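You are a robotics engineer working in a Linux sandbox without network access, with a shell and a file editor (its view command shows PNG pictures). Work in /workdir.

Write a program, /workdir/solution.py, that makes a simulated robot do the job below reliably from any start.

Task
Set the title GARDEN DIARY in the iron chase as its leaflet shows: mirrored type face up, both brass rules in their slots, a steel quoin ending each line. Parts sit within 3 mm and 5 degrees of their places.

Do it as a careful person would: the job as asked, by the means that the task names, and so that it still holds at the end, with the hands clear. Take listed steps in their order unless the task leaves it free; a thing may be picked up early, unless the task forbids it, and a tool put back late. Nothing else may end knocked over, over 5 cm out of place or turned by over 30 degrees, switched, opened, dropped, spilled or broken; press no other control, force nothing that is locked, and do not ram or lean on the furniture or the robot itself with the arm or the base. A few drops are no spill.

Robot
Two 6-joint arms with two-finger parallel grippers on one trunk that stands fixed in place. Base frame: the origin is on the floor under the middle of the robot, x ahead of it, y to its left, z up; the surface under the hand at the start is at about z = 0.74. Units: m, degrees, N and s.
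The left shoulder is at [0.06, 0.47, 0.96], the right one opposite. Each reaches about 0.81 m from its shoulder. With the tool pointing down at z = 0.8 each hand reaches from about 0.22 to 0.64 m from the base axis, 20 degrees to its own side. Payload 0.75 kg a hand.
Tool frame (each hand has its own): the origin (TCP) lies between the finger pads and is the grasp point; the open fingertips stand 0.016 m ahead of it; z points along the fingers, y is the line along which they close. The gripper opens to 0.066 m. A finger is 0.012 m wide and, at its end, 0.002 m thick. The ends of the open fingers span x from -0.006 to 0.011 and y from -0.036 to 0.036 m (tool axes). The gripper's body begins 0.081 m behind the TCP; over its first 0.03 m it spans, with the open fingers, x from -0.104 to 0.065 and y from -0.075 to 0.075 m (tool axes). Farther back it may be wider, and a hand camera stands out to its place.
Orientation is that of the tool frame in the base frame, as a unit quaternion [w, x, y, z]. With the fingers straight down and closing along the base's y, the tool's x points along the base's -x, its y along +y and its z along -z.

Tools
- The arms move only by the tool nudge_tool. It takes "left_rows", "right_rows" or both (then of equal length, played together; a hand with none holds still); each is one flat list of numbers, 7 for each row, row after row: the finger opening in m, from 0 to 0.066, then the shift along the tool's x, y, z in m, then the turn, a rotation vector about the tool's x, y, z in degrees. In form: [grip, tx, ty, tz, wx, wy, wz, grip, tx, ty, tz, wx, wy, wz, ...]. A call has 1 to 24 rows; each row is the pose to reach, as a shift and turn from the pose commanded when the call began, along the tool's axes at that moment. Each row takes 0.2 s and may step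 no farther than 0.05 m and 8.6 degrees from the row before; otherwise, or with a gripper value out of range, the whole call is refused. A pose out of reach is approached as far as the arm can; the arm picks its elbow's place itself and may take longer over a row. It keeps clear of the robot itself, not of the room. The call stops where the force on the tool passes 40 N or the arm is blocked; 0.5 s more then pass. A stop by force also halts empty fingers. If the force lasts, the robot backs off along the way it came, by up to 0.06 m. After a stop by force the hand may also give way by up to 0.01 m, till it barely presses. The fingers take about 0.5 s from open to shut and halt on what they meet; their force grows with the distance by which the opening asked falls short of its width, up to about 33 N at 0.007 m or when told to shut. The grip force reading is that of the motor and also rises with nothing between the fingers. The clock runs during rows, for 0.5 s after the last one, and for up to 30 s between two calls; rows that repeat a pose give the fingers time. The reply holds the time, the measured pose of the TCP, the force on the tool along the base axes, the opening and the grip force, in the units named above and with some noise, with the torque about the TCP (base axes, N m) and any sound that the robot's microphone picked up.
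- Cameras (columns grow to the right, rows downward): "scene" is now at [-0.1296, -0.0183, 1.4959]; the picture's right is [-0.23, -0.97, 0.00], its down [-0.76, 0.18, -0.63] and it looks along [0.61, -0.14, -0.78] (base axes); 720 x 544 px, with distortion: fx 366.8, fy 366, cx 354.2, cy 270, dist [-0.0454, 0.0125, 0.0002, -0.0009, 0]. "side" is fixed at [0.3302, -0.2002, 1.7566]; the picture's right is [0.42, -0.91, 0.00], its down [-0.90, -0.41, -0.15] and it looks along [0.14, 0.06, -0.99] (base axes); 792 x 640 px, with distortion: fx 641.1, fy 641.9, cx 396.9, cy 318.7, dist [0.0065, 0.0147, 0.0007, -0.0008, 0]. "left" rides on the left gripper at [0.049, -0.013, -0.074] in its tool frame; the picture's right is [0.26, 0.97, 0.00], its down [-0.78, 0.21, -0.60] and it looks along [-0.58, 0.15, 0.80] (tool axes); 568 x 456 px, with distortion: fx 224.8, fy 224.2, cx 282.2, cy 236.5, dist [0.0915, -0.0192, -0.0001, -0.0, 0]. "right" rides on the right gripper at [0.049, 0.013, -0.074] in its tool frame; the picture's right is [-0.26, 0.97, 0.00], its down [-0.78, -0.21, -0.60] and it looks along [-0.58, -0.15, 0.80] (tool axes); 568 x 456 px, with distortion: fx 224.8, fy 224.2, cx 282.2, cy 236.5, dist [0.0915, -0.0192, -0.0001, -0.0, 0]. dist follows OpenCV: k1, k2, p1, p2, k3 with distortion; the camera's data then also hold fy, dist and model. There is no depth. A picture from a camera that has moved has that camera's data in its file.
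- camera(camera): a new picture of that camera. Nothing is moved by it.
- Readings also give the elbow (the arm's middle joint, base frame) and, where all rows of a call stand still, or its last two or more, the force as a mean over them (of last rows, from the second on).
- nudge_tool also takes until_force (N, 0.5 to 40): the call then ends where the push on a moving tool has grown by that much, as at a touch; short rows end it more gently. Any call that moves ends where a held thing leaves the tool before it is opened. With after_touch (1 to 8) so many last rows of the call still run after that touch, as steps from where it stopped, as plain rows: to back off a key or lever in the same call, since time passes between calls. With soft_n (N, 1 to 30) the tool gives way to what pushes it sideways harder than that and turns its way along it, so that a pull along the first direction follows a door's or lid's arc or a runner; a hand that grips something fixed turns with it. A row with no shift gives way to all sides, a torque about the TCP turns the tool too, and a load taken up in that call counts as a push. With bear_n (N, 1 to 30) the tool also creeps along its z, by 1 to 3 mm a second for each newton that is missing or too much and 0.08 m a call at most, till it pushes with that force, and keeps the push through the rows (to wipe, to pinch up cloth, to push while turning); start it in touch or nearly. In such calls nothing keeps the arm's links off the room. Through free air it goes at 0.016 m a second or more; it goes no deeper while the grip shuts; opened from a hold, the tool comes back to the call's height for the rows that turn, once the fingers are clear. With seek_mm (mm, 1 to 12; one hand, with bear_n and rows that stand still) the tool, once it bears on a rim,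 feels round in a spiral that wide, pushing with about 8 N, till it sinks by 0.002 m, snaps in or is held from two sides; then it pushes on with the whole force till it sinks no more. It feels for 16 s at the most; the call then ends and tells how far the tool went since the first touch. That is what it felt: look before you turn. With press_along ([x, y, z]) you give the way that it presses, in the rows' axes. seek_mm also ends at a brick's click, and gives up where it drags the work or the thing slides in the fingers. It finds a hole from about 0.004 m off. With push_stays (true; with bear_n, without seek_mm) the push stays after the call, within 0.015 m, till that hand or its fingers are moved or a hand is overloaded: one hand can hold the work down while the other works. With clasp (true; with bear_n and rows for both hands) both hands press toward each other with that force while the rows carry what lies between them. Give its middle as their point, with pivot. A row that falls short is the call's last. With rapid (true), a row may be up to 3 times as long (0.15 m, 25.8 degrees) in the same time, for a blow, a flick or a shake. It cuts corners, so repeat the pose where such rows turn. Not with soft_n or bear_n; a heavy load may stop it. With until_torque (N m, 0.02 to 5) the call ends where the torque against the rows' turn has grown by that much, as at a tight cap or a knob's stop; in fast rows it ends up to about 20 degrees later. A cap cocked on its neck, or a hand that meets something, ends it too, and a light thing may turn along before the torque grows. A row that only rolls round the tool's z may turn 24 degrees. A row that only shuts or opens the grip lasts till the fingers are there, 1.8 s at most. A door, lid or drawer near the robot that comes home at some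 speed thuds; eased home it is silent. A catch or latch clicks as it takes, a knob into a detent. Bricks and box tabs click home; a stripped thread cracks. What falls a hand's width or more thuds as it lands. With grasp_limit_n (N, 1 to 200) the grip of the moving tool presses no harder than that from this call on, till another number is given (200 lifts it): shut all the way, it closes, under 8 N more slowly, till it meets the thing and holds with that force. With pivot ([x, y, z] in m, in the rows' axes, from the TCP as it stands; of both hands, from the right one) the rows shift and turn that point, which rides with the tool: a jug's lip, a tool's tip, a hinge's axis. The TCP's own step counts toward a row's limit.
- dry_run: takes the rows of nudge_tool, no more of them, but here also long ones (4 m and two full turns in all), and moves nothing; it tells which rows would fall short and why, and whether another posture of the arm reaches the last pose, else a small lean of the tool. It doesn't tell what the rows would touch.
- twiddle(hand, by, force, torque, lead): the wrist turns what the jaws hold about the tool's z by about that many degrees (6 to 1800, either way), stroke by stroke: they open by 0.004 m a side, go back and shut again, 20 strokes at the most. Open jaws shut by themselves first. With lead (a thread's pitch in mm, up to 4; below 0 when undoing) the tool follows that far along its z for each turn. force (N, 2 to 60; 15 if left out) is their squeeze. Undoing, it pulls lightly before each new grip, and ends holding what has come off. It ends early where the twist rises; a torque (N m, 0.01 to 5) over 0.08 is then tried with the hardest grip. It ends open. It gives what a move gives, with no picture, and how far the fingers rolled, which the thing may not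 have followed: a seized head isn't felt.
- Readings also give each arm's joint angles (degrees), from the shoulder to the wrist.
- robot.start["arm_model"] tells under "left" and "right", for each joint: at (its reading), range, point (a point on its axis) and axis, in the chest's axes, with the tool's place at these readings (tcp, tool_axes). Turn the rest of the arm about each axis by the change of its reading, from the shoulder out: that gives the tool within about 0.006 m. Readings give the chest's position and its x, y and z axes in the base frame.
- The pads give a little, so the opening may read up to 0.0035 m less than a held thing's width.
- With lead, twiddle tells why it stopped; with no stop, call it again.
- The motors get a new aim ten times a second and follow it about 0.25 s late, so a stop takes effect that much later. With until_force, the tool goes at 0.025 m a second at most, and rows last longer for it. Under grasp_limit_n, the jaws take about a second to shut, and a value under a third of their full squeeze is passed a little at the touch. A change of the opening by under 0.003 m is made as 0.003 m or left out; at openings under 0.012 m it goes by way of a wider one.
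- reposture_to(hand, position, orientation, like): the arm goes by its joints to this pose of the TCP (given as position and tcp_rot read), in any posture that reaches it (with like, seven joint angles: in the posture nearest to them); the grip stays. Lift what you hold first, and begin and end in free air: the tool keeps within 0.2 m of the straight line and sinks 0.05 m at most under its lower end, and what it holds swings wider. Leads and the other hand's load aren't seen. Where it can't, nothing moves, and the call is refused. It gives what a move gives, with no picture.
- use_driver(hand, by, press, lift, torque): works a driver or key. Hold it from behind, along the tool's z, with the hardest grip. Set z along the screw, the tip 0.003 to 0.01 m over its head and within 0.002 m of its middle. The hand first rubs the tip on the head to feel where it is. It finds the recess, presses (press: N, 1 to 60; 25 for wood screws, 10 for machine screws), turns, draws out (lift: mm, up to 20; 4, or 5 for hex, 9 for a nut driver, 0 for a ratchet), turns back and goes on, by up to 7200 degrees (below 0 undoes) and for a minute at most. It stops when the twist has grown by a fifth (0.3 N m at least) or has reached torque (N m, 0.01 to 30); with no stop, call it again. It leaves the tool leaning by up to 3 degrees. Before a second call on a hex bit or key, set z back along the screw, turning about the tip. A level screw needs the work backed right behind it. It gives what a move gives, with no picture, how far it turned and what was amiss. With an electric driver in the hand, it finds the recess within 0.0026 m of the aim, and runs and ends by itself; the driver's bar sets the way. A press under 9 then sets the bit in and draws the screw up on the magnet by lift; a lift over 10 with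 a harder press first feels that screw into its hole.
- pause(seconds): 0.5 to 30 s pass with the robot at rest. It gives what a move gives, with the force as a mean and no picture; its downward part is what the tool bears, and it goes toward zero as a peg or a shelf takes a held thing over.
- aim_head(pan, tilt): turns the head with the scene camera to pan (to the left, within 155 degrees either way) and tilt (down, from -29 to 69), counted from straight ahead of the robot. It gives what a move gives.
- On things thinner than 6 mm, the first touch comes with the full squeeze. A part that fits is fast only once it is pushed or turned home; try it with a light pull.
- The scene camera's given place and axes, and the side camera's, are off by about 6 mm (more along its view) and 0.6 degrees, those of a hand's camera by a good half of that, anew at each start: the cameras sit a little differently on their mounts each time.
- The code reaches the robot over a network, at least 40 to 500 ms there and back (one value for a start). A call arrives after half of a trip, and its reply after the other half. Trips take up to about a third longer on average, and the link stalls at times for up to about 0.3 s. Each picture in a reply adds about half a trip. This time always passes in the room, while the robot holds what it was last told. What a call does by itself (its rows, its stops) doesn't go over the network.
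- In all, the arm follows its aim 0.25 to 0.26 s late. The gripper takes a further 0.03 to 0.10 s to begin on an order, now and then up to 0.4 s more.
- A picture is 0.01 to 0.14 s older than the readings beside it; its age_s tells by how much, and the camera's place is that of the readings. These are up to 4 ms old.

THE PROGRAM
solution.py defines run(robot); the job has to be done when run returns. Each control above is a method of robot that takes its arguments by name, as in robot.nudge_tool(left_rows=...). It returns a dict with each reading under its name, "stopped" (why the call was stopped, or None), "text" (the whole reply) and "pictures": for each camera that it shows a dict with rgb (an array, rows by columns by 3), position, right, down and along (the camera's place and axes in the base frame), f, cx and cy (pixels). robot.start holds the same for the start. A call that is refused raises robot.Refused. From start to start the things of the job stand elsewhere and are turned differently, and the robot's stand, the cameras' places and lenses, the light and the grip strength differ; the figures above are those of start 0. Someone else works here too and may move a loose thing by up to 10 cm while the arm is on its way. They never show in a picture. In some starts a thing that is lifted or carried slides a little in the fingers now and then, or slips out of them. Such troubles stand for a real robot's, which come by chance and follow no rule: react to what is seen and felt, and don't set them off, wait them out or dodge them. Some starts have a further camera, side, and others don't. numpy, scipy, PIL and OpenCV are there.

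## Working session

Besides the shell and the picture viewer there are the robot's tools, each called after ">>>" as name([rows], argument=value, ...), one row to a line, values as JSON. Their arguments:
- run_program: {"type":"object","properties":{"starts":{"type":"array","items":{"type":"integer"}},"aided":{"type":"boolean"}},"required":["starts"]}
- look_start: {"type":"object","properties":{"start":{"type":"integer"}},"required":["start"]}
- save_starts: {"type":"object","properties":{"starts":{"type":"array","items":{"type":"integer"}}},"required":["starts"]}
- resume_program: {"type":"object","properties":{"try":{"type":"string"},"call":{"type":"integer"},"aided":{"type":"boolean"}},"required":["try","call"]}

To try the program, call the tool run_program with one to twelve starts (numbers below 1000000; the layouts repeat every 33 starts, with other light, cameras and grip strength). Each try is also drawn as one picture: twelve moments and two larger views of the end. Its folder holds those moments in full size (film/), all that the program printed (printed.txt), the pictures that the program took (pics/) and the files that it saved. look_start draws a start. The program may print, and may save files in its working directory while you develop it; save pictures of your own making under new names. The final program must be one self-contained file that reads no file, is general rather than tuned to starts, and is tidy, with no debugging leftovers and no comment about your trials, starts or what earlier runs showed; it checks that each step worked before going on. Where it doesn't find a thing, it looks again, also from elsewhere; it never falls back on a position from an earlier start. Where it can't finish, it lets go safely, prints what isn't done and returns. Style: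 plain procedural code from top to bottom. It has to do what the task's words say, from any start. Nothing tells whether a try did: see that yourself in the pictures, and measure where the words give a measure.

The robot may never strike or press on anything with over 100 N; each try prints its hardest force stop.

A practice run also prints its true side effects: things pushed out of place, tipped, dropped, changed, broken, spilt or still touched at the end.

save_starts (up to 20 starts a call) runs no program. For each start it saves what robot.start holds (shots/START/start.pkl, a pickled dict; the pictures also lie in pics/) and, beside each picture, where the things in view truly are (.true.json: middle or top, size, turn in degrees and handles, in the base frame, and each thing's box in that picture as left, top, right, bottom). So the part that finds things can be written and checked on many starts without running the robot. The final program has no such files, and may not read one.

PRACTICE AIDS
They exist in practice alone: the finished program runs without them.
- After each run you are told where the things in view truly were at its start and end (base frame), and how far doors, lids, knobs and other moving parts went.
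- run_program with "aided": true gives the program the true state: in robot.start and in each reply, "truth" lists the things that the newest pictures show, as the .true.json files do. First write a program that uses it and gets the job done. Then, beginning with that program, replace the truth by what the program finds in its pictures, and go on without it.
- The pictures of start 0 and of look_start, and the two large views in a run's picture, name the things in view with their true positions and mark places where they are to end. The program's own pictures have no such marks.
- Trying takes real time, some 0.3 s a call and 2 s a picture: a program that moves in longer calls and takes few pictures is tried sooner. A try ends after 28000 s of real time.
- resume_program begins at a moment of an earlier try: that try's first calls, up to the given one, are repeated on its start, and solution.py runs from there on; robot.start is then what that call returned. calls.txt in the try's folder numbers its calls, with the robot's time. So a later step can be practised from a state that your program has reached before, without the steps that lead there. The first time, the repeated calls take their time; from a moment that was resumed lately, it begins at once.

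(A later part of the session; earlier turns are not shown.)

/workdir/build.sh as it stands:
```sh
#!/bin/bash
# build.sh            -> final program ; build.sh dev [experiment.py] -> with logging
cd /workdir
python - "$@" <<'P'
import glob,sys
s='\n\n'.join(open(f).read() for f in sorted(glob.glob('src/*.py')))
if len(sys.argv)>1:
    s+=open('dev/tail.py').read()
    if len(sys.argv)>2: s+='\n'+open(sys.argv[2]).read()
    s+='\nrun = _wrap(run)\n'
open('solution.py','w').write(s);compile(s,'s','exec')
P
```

```bash
cd /workdir && export OPENBLAS_NUM_THREADS=1 && python dev/sum.py 075; python tmp/ri.py 075; python dev/tr.py 075_start432 350 900 m | grep  "feel_held" | cut -c1-50 | tr '\n' ' '
```

```text
075_start432 
075 432 yaw -12 [13@368 u0.4 z-2.2 p0.2 r57] seen u-0.3 z-0.9 p0.9; [13@395 u0.5 z-3.3 p-0.0 r57] seen u-0.4 z-1.0 p0.8; [14@428 u0.3 z-6.7 p0.0 r47] seen u0.1 z-2.5 p-0.7; [14@455 u-0.0 z-4.4 p0.3 r47] seen u0.1 z-2.4 p-0.7;
360 < feel_held (2.6,0.0,26.6|0.0 ln179.6) 389 < feel_held (4.0,0.0,26.5|0.0 ln179.9) 422 < feel_held (2.9,0.0,22.9|0.0 ln179.9) 449 < feel_held (3.8,0.0,26.3|0.0 ln180.0) 
```

```bash
cd /workdir && export OPENBLAS_NUM_THREADS=1; rm -rf tmp/src_076; cp -r src tmp/src_076; awk 'length>140{print FILENAME": "FNR": "length}' src/*.py; python -m pyflakes --version 2>/dev/null; ./build.sh dev
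```

```text
(no output)
```

>>> run_program(starts=[460,461,462,463,464,465,466,467,468,469,470,471])

```text
start 460: the program ran to its end; ended at 1269 s after 540 calls; force stops 0; side effects: none; picture: runs/076_start460/film.png
truly, at the start (base frame, m): iron chase middle [0.507, -0.153, 0.748], turned 93.0 degrees; letter g type middle [0.459, 0.084, 0.756], turned -103.0 degrees; letter a type middle [0.497, -0.367, 0.756], turned -97.0 degrees; letter r type middle [0.519, 0.021, 0.756], turned -105.0 degrees; letter d type middle [0.564, -0.422, 0.756], turned -85.0 degrees; letter e type middle [0.399, 0.147, 0.756], turned -94.0 degrees; letter n type middle [0.428, -0.42, 0.756], turned -92.0 degrees; leaf ornament middle [0.427, -0.474, 0.756], turned -97.0 degrees; letter d type middle [0.384, 0.04, 0.756], turned -98.0 degrees; letter i type middle [0.565, -0.368, 0.756], turned -87.0 degrees; letter a type middle [0.467, 0.137, 0.756], turned -96.0 degrees; letter r type middle [0.495, -0.475, 0.756], turned -93.0 degrees; letter y type middle [0.392, 0.093, 0.756], turned -98.0 degrees; leaf ornament middle [0.496, -0.421, 0.756], turned -93.0 degrees; brass rule middle [0.516, -0.525, 0.756], turned -1.0 degrees; steel quoin middle [0.452, 0.03, 0.755], turned -102.0 degrees
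truly, at the end (base frame, m): iron chase middle [0.455, -0.205, 0.748], turned 93.0 degrees; letter g type middle [0.425, -0.137, 0.758], turned 93.0 degrees; letter a type middle [0.426, -0.163, 0.758], turned 93.0 degrees; letter r type middle [0.482, -0.213, 0.758], turned 93.0 degrees; letter d type middle [0.428, -0.208, 0.758], turned 93.0 degrees; letter e type middle [0.429, -0.229, 0.758], turned 93.0 degrees; letter n type middle [0.43, -0.253, 0.758], turned 93.0 degrees; leaf ornament middle [0.479, -0.131, 0.758], turned 93.0 degrees; letter d type middle [0.48, -0.151, 0.758], turned 93.0 degrees; letter i type middle [0.481, -0.169, 0.758], turned 93.0 degrees; letter a type middle [0.481, -0.189, 0.758], turned 93.0 degrees; letter r type middle [0.427, -0.187, 0.758], turned 93.0 degrees; letter y type middle [0.484, -0.235, 0.758], turned 93.0 degrees; leaf ornament middle [0.485, -0.255, 0.758], turned 93.0 degrees; brass rule middle [0.393, -0.208, 0.758], turned 93.0 degrees; steel quoin middle [0.486, -0.274, 0.757], turned -87.0 degrees
STOPPED 419 stopped in row 3 (right hand): the held thing left the tool; the commanded pose is now the measured one
STOPPED 428 stopped in row 1 (right hand): the held thing left the tool; the commanded pose is now the measured one
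All parts are set.
calls 540 pics 120 real 1246 cpu 114

start 461: the program ran to its end; ended at 1102 s after 545 calls; force stops 0; side effects: none; picture: runs/076_start461/film.png
truly, at the start (base frame, m): iron chase middle [0.573, -0.158, 0.748], turned 17.0 degrees; letter g type middle [0.52, 0.065, 0.756], turned -92.0 degrees; letter a type middle [0.588, -0.331, 0.756], turned -107.0 degrees; letter r type middle [0.591, 0.014, 0.756], turned -94.0 degrees; letter d type middle [0.644, -0.397, 0.756], turned -95.0 degrees; letter e type middle [0.449, 0.115, 0.756], turned -83.0 degrees; letter n type middle [0.511, -0.371, 0.756], turned -102.0 degrees; leaf ornament middle [0.5, -0.424, 0.756], turned -107.0 degrees; letter d type middle [0.455, 0.007, 0.756], turned -87.0 degrees; letter i type middle [0.654, -0.344, 0.756], turned -97.0 degrees; letter a type middle [0.517, 0.119, 0.756], turned -85.0 degrees; letter r type middle [0.567, -0.437, 0.756], turned -103.0 degrees; letter y type middle [0.452, 0.061, 0.756], turned -87.0 degrees; leaf ornament middle [0.577, -0.384, 0.756], turned -103.0 degrees; brass rule middle [0.579, -0.491, 0.756], turned -11.0 degrees; steel quoin middle [0.523, 0.011, 0.755], turned -91.0 degrees
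truly, at the end (base frame, m): iron chase middle [0.429, -0.182, 0.748], turned 17.0 degrees; letter g type middle [0.487, -0.135, 0.758], turned 17.0 degrees; letter a type middle [0.462, -0.143, 0.758], turned 17.0 degrees; letter r type middle [0.429, -0.211, 0.758], turned 17.0 degrees; letter d type middle [0.419, -0.156, 0.758], turned 17.0 degrees; letter e type middle [0.399, -0.163, 0.758], turned 17.0 degrees; letter n type middle [0.377, -0.17, 0.758], turned 18.0 degrees; leaf ornament middle [0.507, -0.186, 0.758], turned 17.0 degrees; letter d type middle [0.488, -0.192, 0.758], turned 17.0 degrees; letter i type middle [0.471, -0.198, 0.758], turned 17.0 degrees; letter a type middle [0.451, -0.204, 0.758], turned 17.0 degrees; letter r type middle [0.44, -0.15, 0.758], turned 17.0 degrees; letter y type middle [0.406, -0.218, 0.758], turned 18.0 degrees; leaf ornament middle [0.388, -0.224, 0.758], turned 18.0 degrees; brass rule middle [0.41, -0.122, 0.758], turned 17.0 degrees; steel quoin middle [0.369, -0.23, 0.757], turned 18.0 degrees
All parts are set.
calls 545 pics 114 real 1189 cpu 117

start 462: the program ran to its end; ended at 1033 s after 476 calls; force stops 0; side effects: none; picture: runs/076_start462/film.png
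truly, at the start (base frame, m): iron chase middle [0.527, -0.156, 0.748], turned -9.0 degrees; letter g type middle [0.528, 0.063, 0.756], turned -98.0 degrees; letter a type middle [0.437, -0.343, 0.756], turned -110.0 degrees; letter r type middle [0.592, 0.005, 0.756], turned -100.0 degrees; letter d type middle [0.49, -0.412, 0.756], turned -98.0 degrees; letter e type middle [0.463, 0.121, 0.756], turned -90.0 degrees; letter n type middle [0.358, -0.38, 0.756], turned -105.0 degrees; leaf ornament middle [0.345, -0.432, 0.756], turned -110.0 degrees; letter d type middle [0.456, 0.014, 0.756], turned -94.0 degrees; letter i type middle [0.503, -0.36, 0.756], turned -100.0 degrees; letter a type middle [0.531, 0.117, 0.756], turned -92.0 degrees; letter r type middle [0.411, -0.448, 0.756], turned -106.0 degrees; letter y type middle [0.46, 0.067, 0.756], turned -94.0 degrees; leaf ornament middle [0.424, -0.396, 0.756], turned -106.0 degrees; brass rule middle [0.42, -0.502, 0.756], turned -14.0 degrees; steel quoin middle [0.524, 0.009, 0.755], turned -98.0 degrees
truly, at the end (base frame, m): iron chase middle [0.43, -0.195, 0.748], turned -11.0 degrees; letter g type middle [0.504, -0.181, 0.758], turned -11.0 degrees; letter a type middle [0.479, -0.177, 0.758], turned -11.0 degrees; letter r type middle [0.417, -0.22, 0.758], turned -11.0 degrees; letter d type middle [0.434, -0.168, 0.758], turned -11.0 degrees; letter e type middle [0.414, -0.164, 0.758], turned -11.0 degrees; letter n type middle [0.391, -0.16, 0.758], turned -10.0 degrees; leaf ornament middle [0.497, -0.236, 0.758], turned -11.0 degrees; letter d type middle [0.478, -0.232, 0.758], turned -11.0 degrees; letter i type middle [0.46, -0.229, 0.758], turned -11.0 degrees; letter a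 type middle [0.44, -0.225, 0.758], turned -11.0 degrees; letter r type middle [0.455, -0.172, 0.758], turned -11.0 degrees; letter y type middle [0.395, -0.216, 0.758], turned -11.0 degrees; leaf ornament middle [0.376, -0.212, 0.758], turned -11.0 degrees; brass rule middle [0.442, -0.134, 0.758], turned -11.0 degrees; steel quoin middle [0.356, -0.209, 0.757], turned -10.0 degrees
All parts are set.
calls 476 pics 103 real 1146 cpu 109

start 463: the program ran to its end; ended at 1168 s after 548 calls; force stops 0; side effects: none; picture: runs/076_start463/film.png
truly, at the start (base frame, m): iron chase middle [0.564, -0.157, 0.748], turned 4.0 degrees; letter g type middle [0.543, 0.108, 0.756], turned -95.0 degrees; letter a type middle [0.534, -0.334, 0.756], turned -95.0 degrees; letter r type middle [0.61, 0.053, 0.756], turned -97.0 degrees; letter d type middle [0.603, -0.387, 0.756], turned -84.0 degrees; letter e type middle [0.475, 0.163, 0.756], turned -87.0 degrees; letter n type middle [0.467, -0.389, 0.756], turned -90.0 degrees; leaf ornament middle [0.468, -0.443, 0.756], turned -96.0 degrees; letter d type middle [0.474, 0.055, 0.756], turned -91.0 degrees; letter i type middle [0.602, -0.333, 0.756], turned -85.0 degrees; letter a type middle [0.543, 0.162, 0.756], turned -89.0 degrees; letter r type middle [0.536, -0.442, 0.756], turned -91.0 degrees; letter y type middle [0.475, 0.109, 0.756], turned -90.0 degrees; leaf ornament middle [0.535, -0.388, 0.756], turned -91.0 degrees; brass rule middle [0.558, -0.492, 0.756], turned 1.0 degrees; steel quoin middle [0.542, 0.054, 0.755], turned -95.0 degrees
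truly, at the end (base frame, m): iron chase middle [0.455, -0.213, 0.748], turned 2.0 degrees; letter g type middle [0.524, -0.183, 0.758], turned 2.0 degrees; letter a type middle [0.498, -0.184, 0.758], turned 2.0 degrees; letter r type middle [0.448, -0.24, 0.758], turned 2.0 degrees; letter d type middle [0.453, -0.186, 0.758], turned 2.0 degrees; letter e type middle [0.432, -0.187, 0.758], turned 2.0 degrees; letter n type middle [0.408, -0.187, 0.758], turned 3.0 degrees; leaf ornament middle [0.53, -0.237, 0.758], turned 2.0 degrees; letter d type middle [0.51, -0.238, 0.758], turned 2.0 degrees; letter i type middle [0.492, -0.239, 0.758], turned 2.0 degrees; letter a type middle [0.471, -0.24, 0.758], turned 2.0 degrees; letter r type middle [0.474, -0.185, 0.758], turned 2.0 degrees; letter y type middle [0.425, -0.241, 0.758], turned 2.0 degrees; leaf ornament middle [0.405, -0.242, 0.758], turned 2.0 degrees; brass rule middle [0.453, -0.15, 0.758], turned -178.0 degrees; steel quoin middle [0.385, -0.243, 0.757], turned 2.0 degrees
All parts are set.
calls 548 pics 108 real 1176 cpu 97

start 464: the program ran to its end; ended at 1117 s after 502 calls; force stops 0; side effects: none; picture: runs/076_start464/film.png
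truly, at the start (base frame, m): iron chase middle [0.523, -0.114, 0.748], turned -90.0 degrees; letter g type middle [0.587, 0.14, 0.756], turned -95.0 degrees; letter a type middle [0.568, -0.304, 0.756], turned -96.0 degrees; letter r type middle [0.655, 0.086, 0.756], turned -97.0 degrees; letter d type middle [0.636, -0.358, 0.756], turned -85.0 degrees; letter e type middle [0.519, 0.194, 0.756], turned -86.0 degrees; letter n type middle [0.5, -0.358, 0.756], turned -91.0 degrees; leaf ornament middle [0.5, -0.412, 0.756], turned -97.0 degrees; letter d type middle [0.519, 0.086, 0.756], turned -90.0 degrees; letter i type middle [0.636, -0.304, 0.756], turned -86.0 degrees; letter a type middle [0.587, 0.194, 0.756], turned -88.0 degrees; letter r type middle [0.568, -0.412, 0.756], turned -92.0 degrees; letter y type middle [0.519, 0.14, 0.756], turned -90.0 degrees; leaf ornament middle [0.568, -0.358, 0.756], turned -92.0 degrees; brass rule middle [0.59, -0.462, 0.756], turned 0.0 degrees; steel quoin middle [0.587, 0.086, 0.755], turned -94.0 degrees
truly, at the end (base frame, m): iron chase middle [0.413, -0.154, 0.748], turned -96.0 degrees; letter g type middle [0.432, -0.226, 0.758], turned -96.0 degrees; letter a type middle [0.435, -0.2, 0.758], turned -96.0 degrees; letter r type middle [0.387, -0.142, 0.758], turned -96.0 degrees; letter d type middle [0.44, -0.156, 0.758], turned -96.0 degrees; letter e type middle [0.442, -0.135, 0.758], turned -96.0 degrees; letter n type middle [0.445, -0.11, 0.758], turned -96.0 degrees; leaf ornament middle [0.378, -0.224, 0.758], turned -96.0 degrees; letter d type middle [0.38, -0.204, 0.758], turned -96.0 degrees; letter i type middle [0.382, -0.186, 0.758], turned -96.0 degrees; letter a type middle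 [0.384, -0.166, 0.758], turned -96.0 degrees; letter r type middle [0.438, -0.177, 0.758], turned -96.0 degrees; letter y type middle [0.389, -0.119, 0.758], turned -96.0 degrees; leaf ornament middle [0.391, -0.1, 0.758], turned -96.0 degrees; brass rule middle [0.475, -0.16, 0.758], turned -96.0 degrees; steel quoin middle [0.394, -0.08, 0.757], turned -96.0 degrees
All parts are set.
calls 502 pics 104 real 1158 cpu 105

start 465: the program ran to its end; ended at 1100 s after 529 calls; force stops 0; side effects: none; picture: runs/076_start465/film.png
truly, at the start (base frame, m): iron chase middle [0.652, -0.099, 0.748], turned -7.0 degrees; letter g type middle [0.494, 0.134, 0.756], turned -94.0 degrees; letter a type middle [0.573, -0.295, 0.756], turned -120.0 degrees; letter r type middle [0.563, 0.08, 0.756], turned -96.0 degrees; letter d type middle [0.613, -0.372, 0.756], turned -109.0 degrees; letter e type middle [0.426, 0.187, 0.756], turned -86.0 degrees; letter n type middle [0.489, -0.316, 0.756], turned -115.0 degrees; leaf ornament middle [0.467, -0.366, 0.756], turned -121.0 degrees; letter d type middle [0.427, 0.079, 0.756], turned -90.0 degrees; letter i type middle [0.635, -0.323, 0.756], turned -110.0 degrees; letter a type middle [0.494, 0.188, 0.756], turned -88.0 degrees; letter r type middle [0.529, -0.394, 0.756], turned -116.0 degrees; letter y type middle [0.426, 0.133, 0.756], turned -89.0 degrees; leaf ornament middle [0.551, -0.344, 0.756], turned -116.0 degrees; brass rule middle [0.529, -0.448, 0.756], turned -24.0 degrees; steel quoin middle [0.495, 0.08, 0.755], turned -93.0 degrees
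truly, at the end (base frame, m): iron chase middle [0.398, -0.135, 0.748], turned -12.0 degrees; letter g type middle [0.472, -0.122, 0.758], turned -12.0 degrees; letter a type middle [0.446, -0.117, 0.758], turned -12.0 degrees; letter r type middle [0.384, -0.16, 0.758], turned -12.0 degrees; letter d type middle [0.402, -0.108, 0.758], turned -12.0 degrees; letter e type middle [0.382, -0.104, 0.758], turned -12.0 degrees; letter n type middle [0.359, -0.1, 0.758], turned -12.0 degrees; leaf ornament middle [0.465, -0.177, 0.758], turned -12.0 degrees; letter d type middle [0.445, -0.173, 0.758], turned -12.0 degrees; letter i type middle [0.427, -0.169, 0.758], turned -12.0 degrees; letter a type middle [0.407, -0.165, 0.758], turned -12.0 degrees; letter r type middle [0.423, -0.112, 0.758], turned -12.0 degrees; letter y type middle [0.361, -0.156, 0.758], turned -12.0 degrees; leaf ornament middle [0.342, -0.152, 0.758], turned -12.0 degrees; brass rule middle [0.411, -0.074, 0.758], turned -12.0 degrees; steel quoin middle [0.323, -0.148, 0.757], turned -12.0 degrees
All parts are set.
calls 529 pics 114 real 1210 cpu 140

start 466: the program ran to its end; ended at 1011 s after 476 calls; force stops 0; side effects: none; picture: runs/076_start466/film.png
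truly, at the start (base frame, m): iron chase middle [0.503, -0.157, 0.748], turned -1.0 degrees; letter g type middle [0.463, 0.116, 0.756], turned -99.0 degrees; letter a type middle [0.469, -0.33, 0.756], turned -106.0 degrees; letter r type middle [0.526, 0.056, 0.756], turned -101.0 degrees; letter d type middle [0.526, -0.394, 0.756], turned -94.0 degrees; letter e type middle [0.4, 0.175, 0.756], turned -91.0 degrees; letter n type middle [0.392, -0.371, 0.756], turned -101.0 degrees; leaf ornament middle [0.383, -0.424, 0.756], turned -107.0 degrees; letter d type middle [0.391, 0.068, 0.756], turned -95.0 degrees; letter i type middle [0.536, -0.341, 0.756], turned -96.0 degrees; letter a type middle [0.467, 0.17, 0.756], turned -93.0 degrees; letter r type middle [0.45, -0.436, 0.756], turned -102.0 degrees; letter y type middle [0.395, 0.121, 0.756], turned -95.0 degrees; leaf ornament middle [0.459, -0.383, 0.756], turned -102.0 degrees; brass rule middle [0.463, -0.489, 0.756], turned -10.0 degrees; steel quoin middle [0.459, 0.062, 0.755], turned -99.0 degrees
truly, at the end (base frame, m): iron chase middle [0.426, -0.168, 0.748], turned 2.0 degrees; letter g type middle [0.495, -0.138, 0.758], turned 2.0 degrees; letter a type middle [0.469, -0.139, 0.758], turned 2.0 degrees; letter r type middle [0.419, -0.195, 0.758], turned 2.0 degrees; letter d type middle [0.424, -0.14, 0.758], turned 2.0 degrees; letter e type middle [0.403, -0.141, 0.758], turned 2.0 degrees; letter n type middle [0.381, -0.142, 0.758], turned 2.0 degrees; leaf ornament middle [0.501, -0.192, 0.758], turned 2.0 degrees; letter d type middle [0.481, -0.193, 0.758], turned 2.0 degrees; letter i type middle [0.463, -0.194, 0.758], turned 2.0 degrees; letter a type middle [0.443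, -0.194, 0.758], turned 2.0 degrees; letter r type middle [0.445, -0.14, 0.758], turned 2.0 degrees; letter y type middle [0.395, -0.196, 0.758], turned 2.0 degrees; leaf ornament middle [0.376, -0.197, 0.758], turned 2.0 degrees; brass rule middle [0.424, -0.105, 0.758], turned 2.0 degrees; steel quoin middle [0.356, -0.197, 0.757], turned 2.0 degrees
All parts are set.
calls 476 pics 105 real 1144 cpu 115

start 467: the program ran to its end; ended at 965 s after 459 calls; force stops 0; side effects: none; picture: runs/076_start467/film.png
truly, at the start (base frame, m): iron chase middle [0.521, -0.163, 0.748], turned -91.0 degrees; letter g type middle [0.447, 0.08, 0.756], turned -76.0 degrees; letter a type middle [0.393, -0.344, 0.756], turned -88.0 degrees; letter r type middle [0.529, 0.051, 0.756], turned -78.0 degrees; letter d type middle [0.467, -0.389, 0.756], turned -77.0 degrees; letter e type middle [0.365, 0.109, 0.756], turned -67.0 degrees; letter n type middle [0.333, -0.406, 0.756], turned -84.0 degrees; leaf ornament middle [0.339, -0.46, 0.756], turned -89.0 degrees; letter d type middle [0.4, 0.007, 0.756], turned -71.0 degrees; letter i type middle [0.461, -0.336, 0.756], turned -78.0 degrees; letter a type middle [0.429, 0.131, 0.756], turned -69.0 degrees; letter r type middle [0.407, -0.451, 0.756], turned -84.0 degrees; letter y type middle [0.383, 0.058, 0.756], turned -71.0 degrees; leaf ornament middle [0.4, -0.398, 0.756], turned -84.0 degrees; brass rule middle [0.435, -0.498, 0.756], turned 7.0 degrees; steel quoin middle [0.465, 0.029, 0.755], turned -75.0 degrees
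truly, at the end (base frame, m): iron chase middle [0.431, -0.181, 0.748], turned -96.0 degrees; letter g type middle [0.452, -0.254, 0.758], turned -96.0 degrees; letter a type middle [0.454, -0.228, 0.758], turned -96.0 degrees; letter r type middle [0.405, -0.17, 0.758], turned -96.0 degrees; letter d type middle [0.459, -0.183, 0.758], turned -96.0 degrees; letter e type middle [0.461, -0.162, 0.758], turned -96.0 degrees; letter n type middle [0.463, -0.137, 0.758], turned -96.0 degrees; leaf ornament middle [0.397, -0.252, 0.758], turned -96.0 degrees; letter d type middle [0.399, -0.232, 0.758], turned -96.0 degrees; letter i type middle [0.401, -0.214, 0.758], turned -96.0 degrees; letter a type middle [0.403, -0.194, 0.758], turned -96.0 degrees; letter r type middle [0.457, -0.204, 0.758], turned -96.0 degrees; letter y type middle [0.407, -0.147, 0.758], turned -96.0 degrees; leaf ornament middle [0.41, -0.127, 0.758], turned -96.0 degrees; brass rule middle [0.494, -0.187, 0.758], turned 84.0 degrees; steel quoin middle [0.412, -0.108, 0.757], turned -96.0 degrees
All parts are set.
calls 459 pics 102 real 1101 cpu 114

start 468: the program ran to its end; ended at 1161 s after 505 calls; force stops 0; side effects: none; picture: runs/076_start468/film.png
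truly, at the start (base frame, m): iron chase middle [0.533, -0.087, 0.748], turned -91.0 degrees; letter g type middle [0.45, 0.123, 0.756], turned -91.0 degrees; letter a type middle [0.53, -0.303, 0.756], turned -99.0 degrees; letter r type middle [0.521, 0.074, 0.756], turned -93.0 degrees; letter d type middle [0.595, -0.361, 0.756], turned -88.0 degrees; letter e type middle [0.378, 0.173, 0.756], turned -83.0 degrees; letter n type middle [0.459, -0.353, 0.756], turned -94.0 degrees; leaf ornament middle [0.456, -0.407, 0.756], turned -100.0 degrees; letter d type middle [0.385, 0.065, 0.756], turned -87.0 degrees; letter i type middle [0.598, -0.307, 0.756], turned -89.0 degrees; letter a type middle [0.446, 0.177, 0.756], turned -85.0 degrees; letter r type middle [0.524, -0.411, 0.756], turned -95.0 degrees; letter y type middle [0.382, 0.119, 0.756], turned -86.0 degrees; leaf ornament middle [0.527, -0.357, 0.756], turned -95.0 degrees; brass rule middle [0.543, -0.462, 0.756], turned -3.0 degrees; steel quoin middle [0.453, 0.069, 0.755], turned -91.0 degrees
truly, at the end (base frame, m): iron chase middle [0.411, -0.135, 0.748], turned -97.0 degrees; letter g type middle [0.43, -0.208, 0.758], turned -97.0 degrees; letter a type middle [0.433, -0.182, 0.758], turned -97.0 degrees; letter r type middle [0.385, -0.123, 0.758], turned -97.0 degrees; letter d type middle [0.439, -0.137, 0.758], turned -97.0 degrees; letter e type middle [0.441, -0.117, 0.758], turned -97.0 degrees; letter n type middle [0.444, -0.092, 0.758], turned -97.0 degrees; leaf ornament middle [0.375, -0.205, 0.758], turned -97.0 degrees; letter d type middle [0.378, -0.185, 0.758], turned -97.0 degrees; letter i type middle [0.379, -0.167, 0.758], turned -97.0 degrees; letter a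 type middle [0.382, -0.147, 0.758], turned -97.0 degrees; letter r type middle [0.436, -0.159, 0.758], turned -97.0 degrees; letter y type middle [0.389, -0.1, 0.758], turned -97.0 degrees; leaf ornament middle [0.391, -0.081, 0.758], turned -98.0 degrees; brass rule middle [0.474, -0.143, 0.758], turned -97.0 degrees; steel quoin middle [0.394, -0.061, 0.757], turned -97.0 degrees
All parts are set.
calls 505 pics 104 real 1158 cpu 102

start 469: the program ran to its end; ended at 1164 s after 517 calls; force stops 0; side effects: none; picture: runs/076_start469/film.png
truly, at the start (base frame, m): iron chase middle [0.489, -0.098, 0.748], turned -96.0 degrees; letter g type middle [0.522, 0.148, 0.756], turned -104.0 degrees; letter a type middle [0.456, -0.285, 0.756], turned -112.0 degrees; letter r type middle [0.58, 0.083, 0.756], turned -106.0 degrees; letter d type middle [0.505, -0.356, 0.756], turned -101.0 degrees; letter e type middle [0.464, 0.212, 0.756], turned -96.0 degrees; letter n type middle [0.375, -0.318, 0.756], turned -108.0 degrees; leaf ornament middle [0.36, -0.369, 0.756], turned -113.0 degrees; letter d type middle [0.446, 0.106, 0.756], turned -100.0 degrees; letter i type middle [0.521, -0.304, 0.756], turned -102.0 degrees; letter a type middle [0.531, 0.201, 0.756], turned -98.0 degrees; letter r type middle [0.425, -0.389, 0.756], turned -108.0 degrees; letter y type middle [0.455, 0.159, 0.756], turned -100.0 degrees; leaf ornament middle [0.44, -0.337, 0.756], turned -108.0 degrees; brass rule middle [0.432, -0.443, 0.756], turned -16.0 degrees; steel quoin middle [0.513, 0.094, 0.755], turned -104.0 degrees
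truly, at the end (base frame, m): iron chase middle [0.347, -0.106, 0.748], turned -101.0 degrees; letter g type middle [0.362, -0.18, 0.758], turned -101.0 degrees; letter a type middle [0.366, -0.154, 0.758], turned -101.0 degrees; letter r type middle [0.322, -0.093, 0.758], turned -101.0 degrees; letter d type middle [0.375, -0.11, 0.758], turned -101.0 degrees; letter e type middle [0.379, -0.09, 0.758], turned -101.0 degrees; letter n type middle [0.383, -0.065, 0.758], turned -101.0 degrees; leaf ornament middle [0.307, -0.174, 0.758], turned -101.0 degrees; letter d type middle [0.311, -0.154, 0.758], turned -101.0 degrees; letter i type middle [0.314, -0.136, 0.758], turned -101.0 degrees; letter a type middle [0.318, -0.116, 0.758], turned -101.0 degrees; letter r type middle [0.371, -0.131, 0.758], turned -101.0 degrees; letter y type middle [0.327, -0.07, 0.758], turned -101.0 degrees; leaf ornament middle [0.33, -0.05, 0.758], turned -101.0 degrees; brass rule middle [0.409, -0.117, 0.758], turned -101.0 degrees; steel quoin middle [0.334, -0.031, 0.757], turned -101.0 degrees
All parts are set.
calls 517 pics 111 real 1223 cpu 145

start 470: the program ran to its end; ended at 1176 s after 494 calls; force stops 0; side effects: none; picture: runs/076_start470/film.png
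truly, at the start (base frame, m): iron chase middle [0.399, -0.153, 0.748], turned -179.0 degrees; letter g type middle [0.445, 0.104, 0.756], turned -96.0 degrees; letter a type middle [0.393, -0.381, 0.756], turned -71.0 degrees; letter r type middle [0.512, 0.049, 0.756], turned -98.0 degrees; letter d type middle [0.477, -0.401, 0.756], turned -60.0 degrees; letter e type middle [0.379, 0.16, 0.756], turned -88.0 degrees; letter n type middle [0.354, -0.458, 0.756], turned -66.0 degrees; leaf ornament middle [0.376, -0.507, 0.756], turned -72.0 degrees; letter d type middle [0.376, 0.052, 0.756], turned -92.0 degrees; letter i type middle [0.455, -0.352, 0.756], turned -61.0 degrees; letter a type middle [0.447, 0.158, 0.756], turned -90.0 degrees; letter r type middle [0.438, -0.479, 0.756], turned -67.0 degrees; letter y type middle [0.377, 0.106, 0.756], turned -91.0 degrees; leaf ornament middle [0.415, -0.43, 0.756], turned -67.0 degrees; brass rule middle [0.479, -0.515, 0.756], turned 25.0 degrees; steel quoin middle [0.444, 0.05, 0.755], turned -96.0 degrees
truly, at the end (base frame, m): iron chase middle [0.398, -0.153, 0.748], turned -180.0 degrees; letter g type middle [0.329, -0.181, 0.758], turned -180.0 degrees; letter a type middle [0.355, -0.181, 0.758], turned -180.0 degrees; letter r type middle [0.407, -0.126, 0.758], turned -180.0 degrees; letter d type middle [0.4, -0.181, 0.758], turned -180.0 degrees; letter e type middle [0.421, -0.18, 0.758], turned -180.0 degrees; letter n type middle [0.446, -0.18, 0.758], turned -179.0 degrees; leaf ornament middle [0.325, -0.126, 0.758], turned -180.0 degrees; letter d type middle [0.345, -0.126, 0.758], turned -180.0 degrees; letter i type middle [0.363, -0.126, 0.758], turned -180.0 degrees; letter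 a type middle [0.383, -0.126, 0.758], turned -180.0 degrees; letter r type middle [0.378, -0.18, 0.758], turned -180.0 degrees; letter y type middle [0.431, -0.126, 0.758], turned -180.0 degrees; leaf ornament middle [0.45, -0.126, 0.758], turned -180.0 degrees; brass rule middle [0.399, -0.216, 0.758], turned 0.0 degrees; steel quoin middle [0.47, -0.125, 0.757], turned -180.0 degrees
All parts are set.
calls 494 pics 103 real 1151 cpu 96

start 471: the program ran to its end; ended at 1002 s after 478 calls; force stops 0; side effects: none; picture: runs/076_start471/film.png
truly, at the start (base frame, m): iron chase middle [0.482, -0.147, 0.748], turned -95.0 degrees; letter g type middle [0.477, 0.11, 0.756], turned -97.0 degrees; letter a type middle [0.456, -0.345, 0.756], turned -112.0 degrees; letter r type middle [0.543, 0.054, 0.756], turned -99.0 degrees; letter d type middle [0.506, -0.416, 0.756], turned -101.0 degrees; letter e type middle [0.411, 0.167, 0.756], turned -88.0 degrees; letter n type middle [0.376, -0.378, 0.756], turned -108.0 degrees; leaf ornament middle [0.36, -0.429, 0.756], turned -113.0 degrees; letter d type middle [0.407, 0.059, 0.756], turned -92.0 degrees; letter i type middle [0.521, -0.364, 0.756], turned -102.0 degrees; letter a type middle [0.479, 0.164, 0.756], turned -90.0 degrees; letter r type middle [0.426, -0.449, 0.756], turned -108.0 degrees; letter y type middle [0.409, 0.113, 0.756], turned -92.0 degrees; leaf ornament middle [0.441, -0.397, 0.756], turned -108.0 degrees; brass rule middle [0.432, -0.503, 0.756], turned -16.0 degrees; steel quoin middle [0.475, 0.056, 0.755], turned -96.0 degrees
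truly, at the end (base frame, m): iron chase middle [0.431, -0.177, 0.748], turned -98.0 degrees; letter g type middle [0.449, -0.25, 0.758], turned -98.0 degrees; letter a type middle [0.452, -0.224, 0.758], turned -98.0 degrees; letter r type middle [0.406, -0.165, 0.758], turned -98.0 degrees; letter d type middle [0.459, -0.179, 0.758], turned -98.0 degrees; letter e type middle [0.462, -0.159, 0.758], turned -98.0 degrees; letter n type middle [0.465, -0.134, 0.758], turned -98.0 degrees; leaf ornament middle [0.394, -0.246, 0.758], turned -98.0 degrees; letter d type middle [0.397, -0.226, 0.758], turned -98.0 degrees; letter i type middle [0.4, -0.208, 0.758], turned -98.0 degrees; letter a type middle [0.403, -0.188, 0.758], turned -98.0 degrees; letter r type middle [0.456, -0.201, 0.758], turned -98.0 degrees; letter y type middle [0.409, -0.141, 0.758], turned -98.0 degrees; leaf ornament middle [0.412, -0.122, 0.758], turned -98.0 degrees; brass rule middle [0.494, -0.185, 0.758], turned -98.0 degrees; steel quoin middle [0.415, -0.103, 0.757], turned -98.0 degrees
All parts are set.
calls 478 pics 103 real 1105 cpu 105
```

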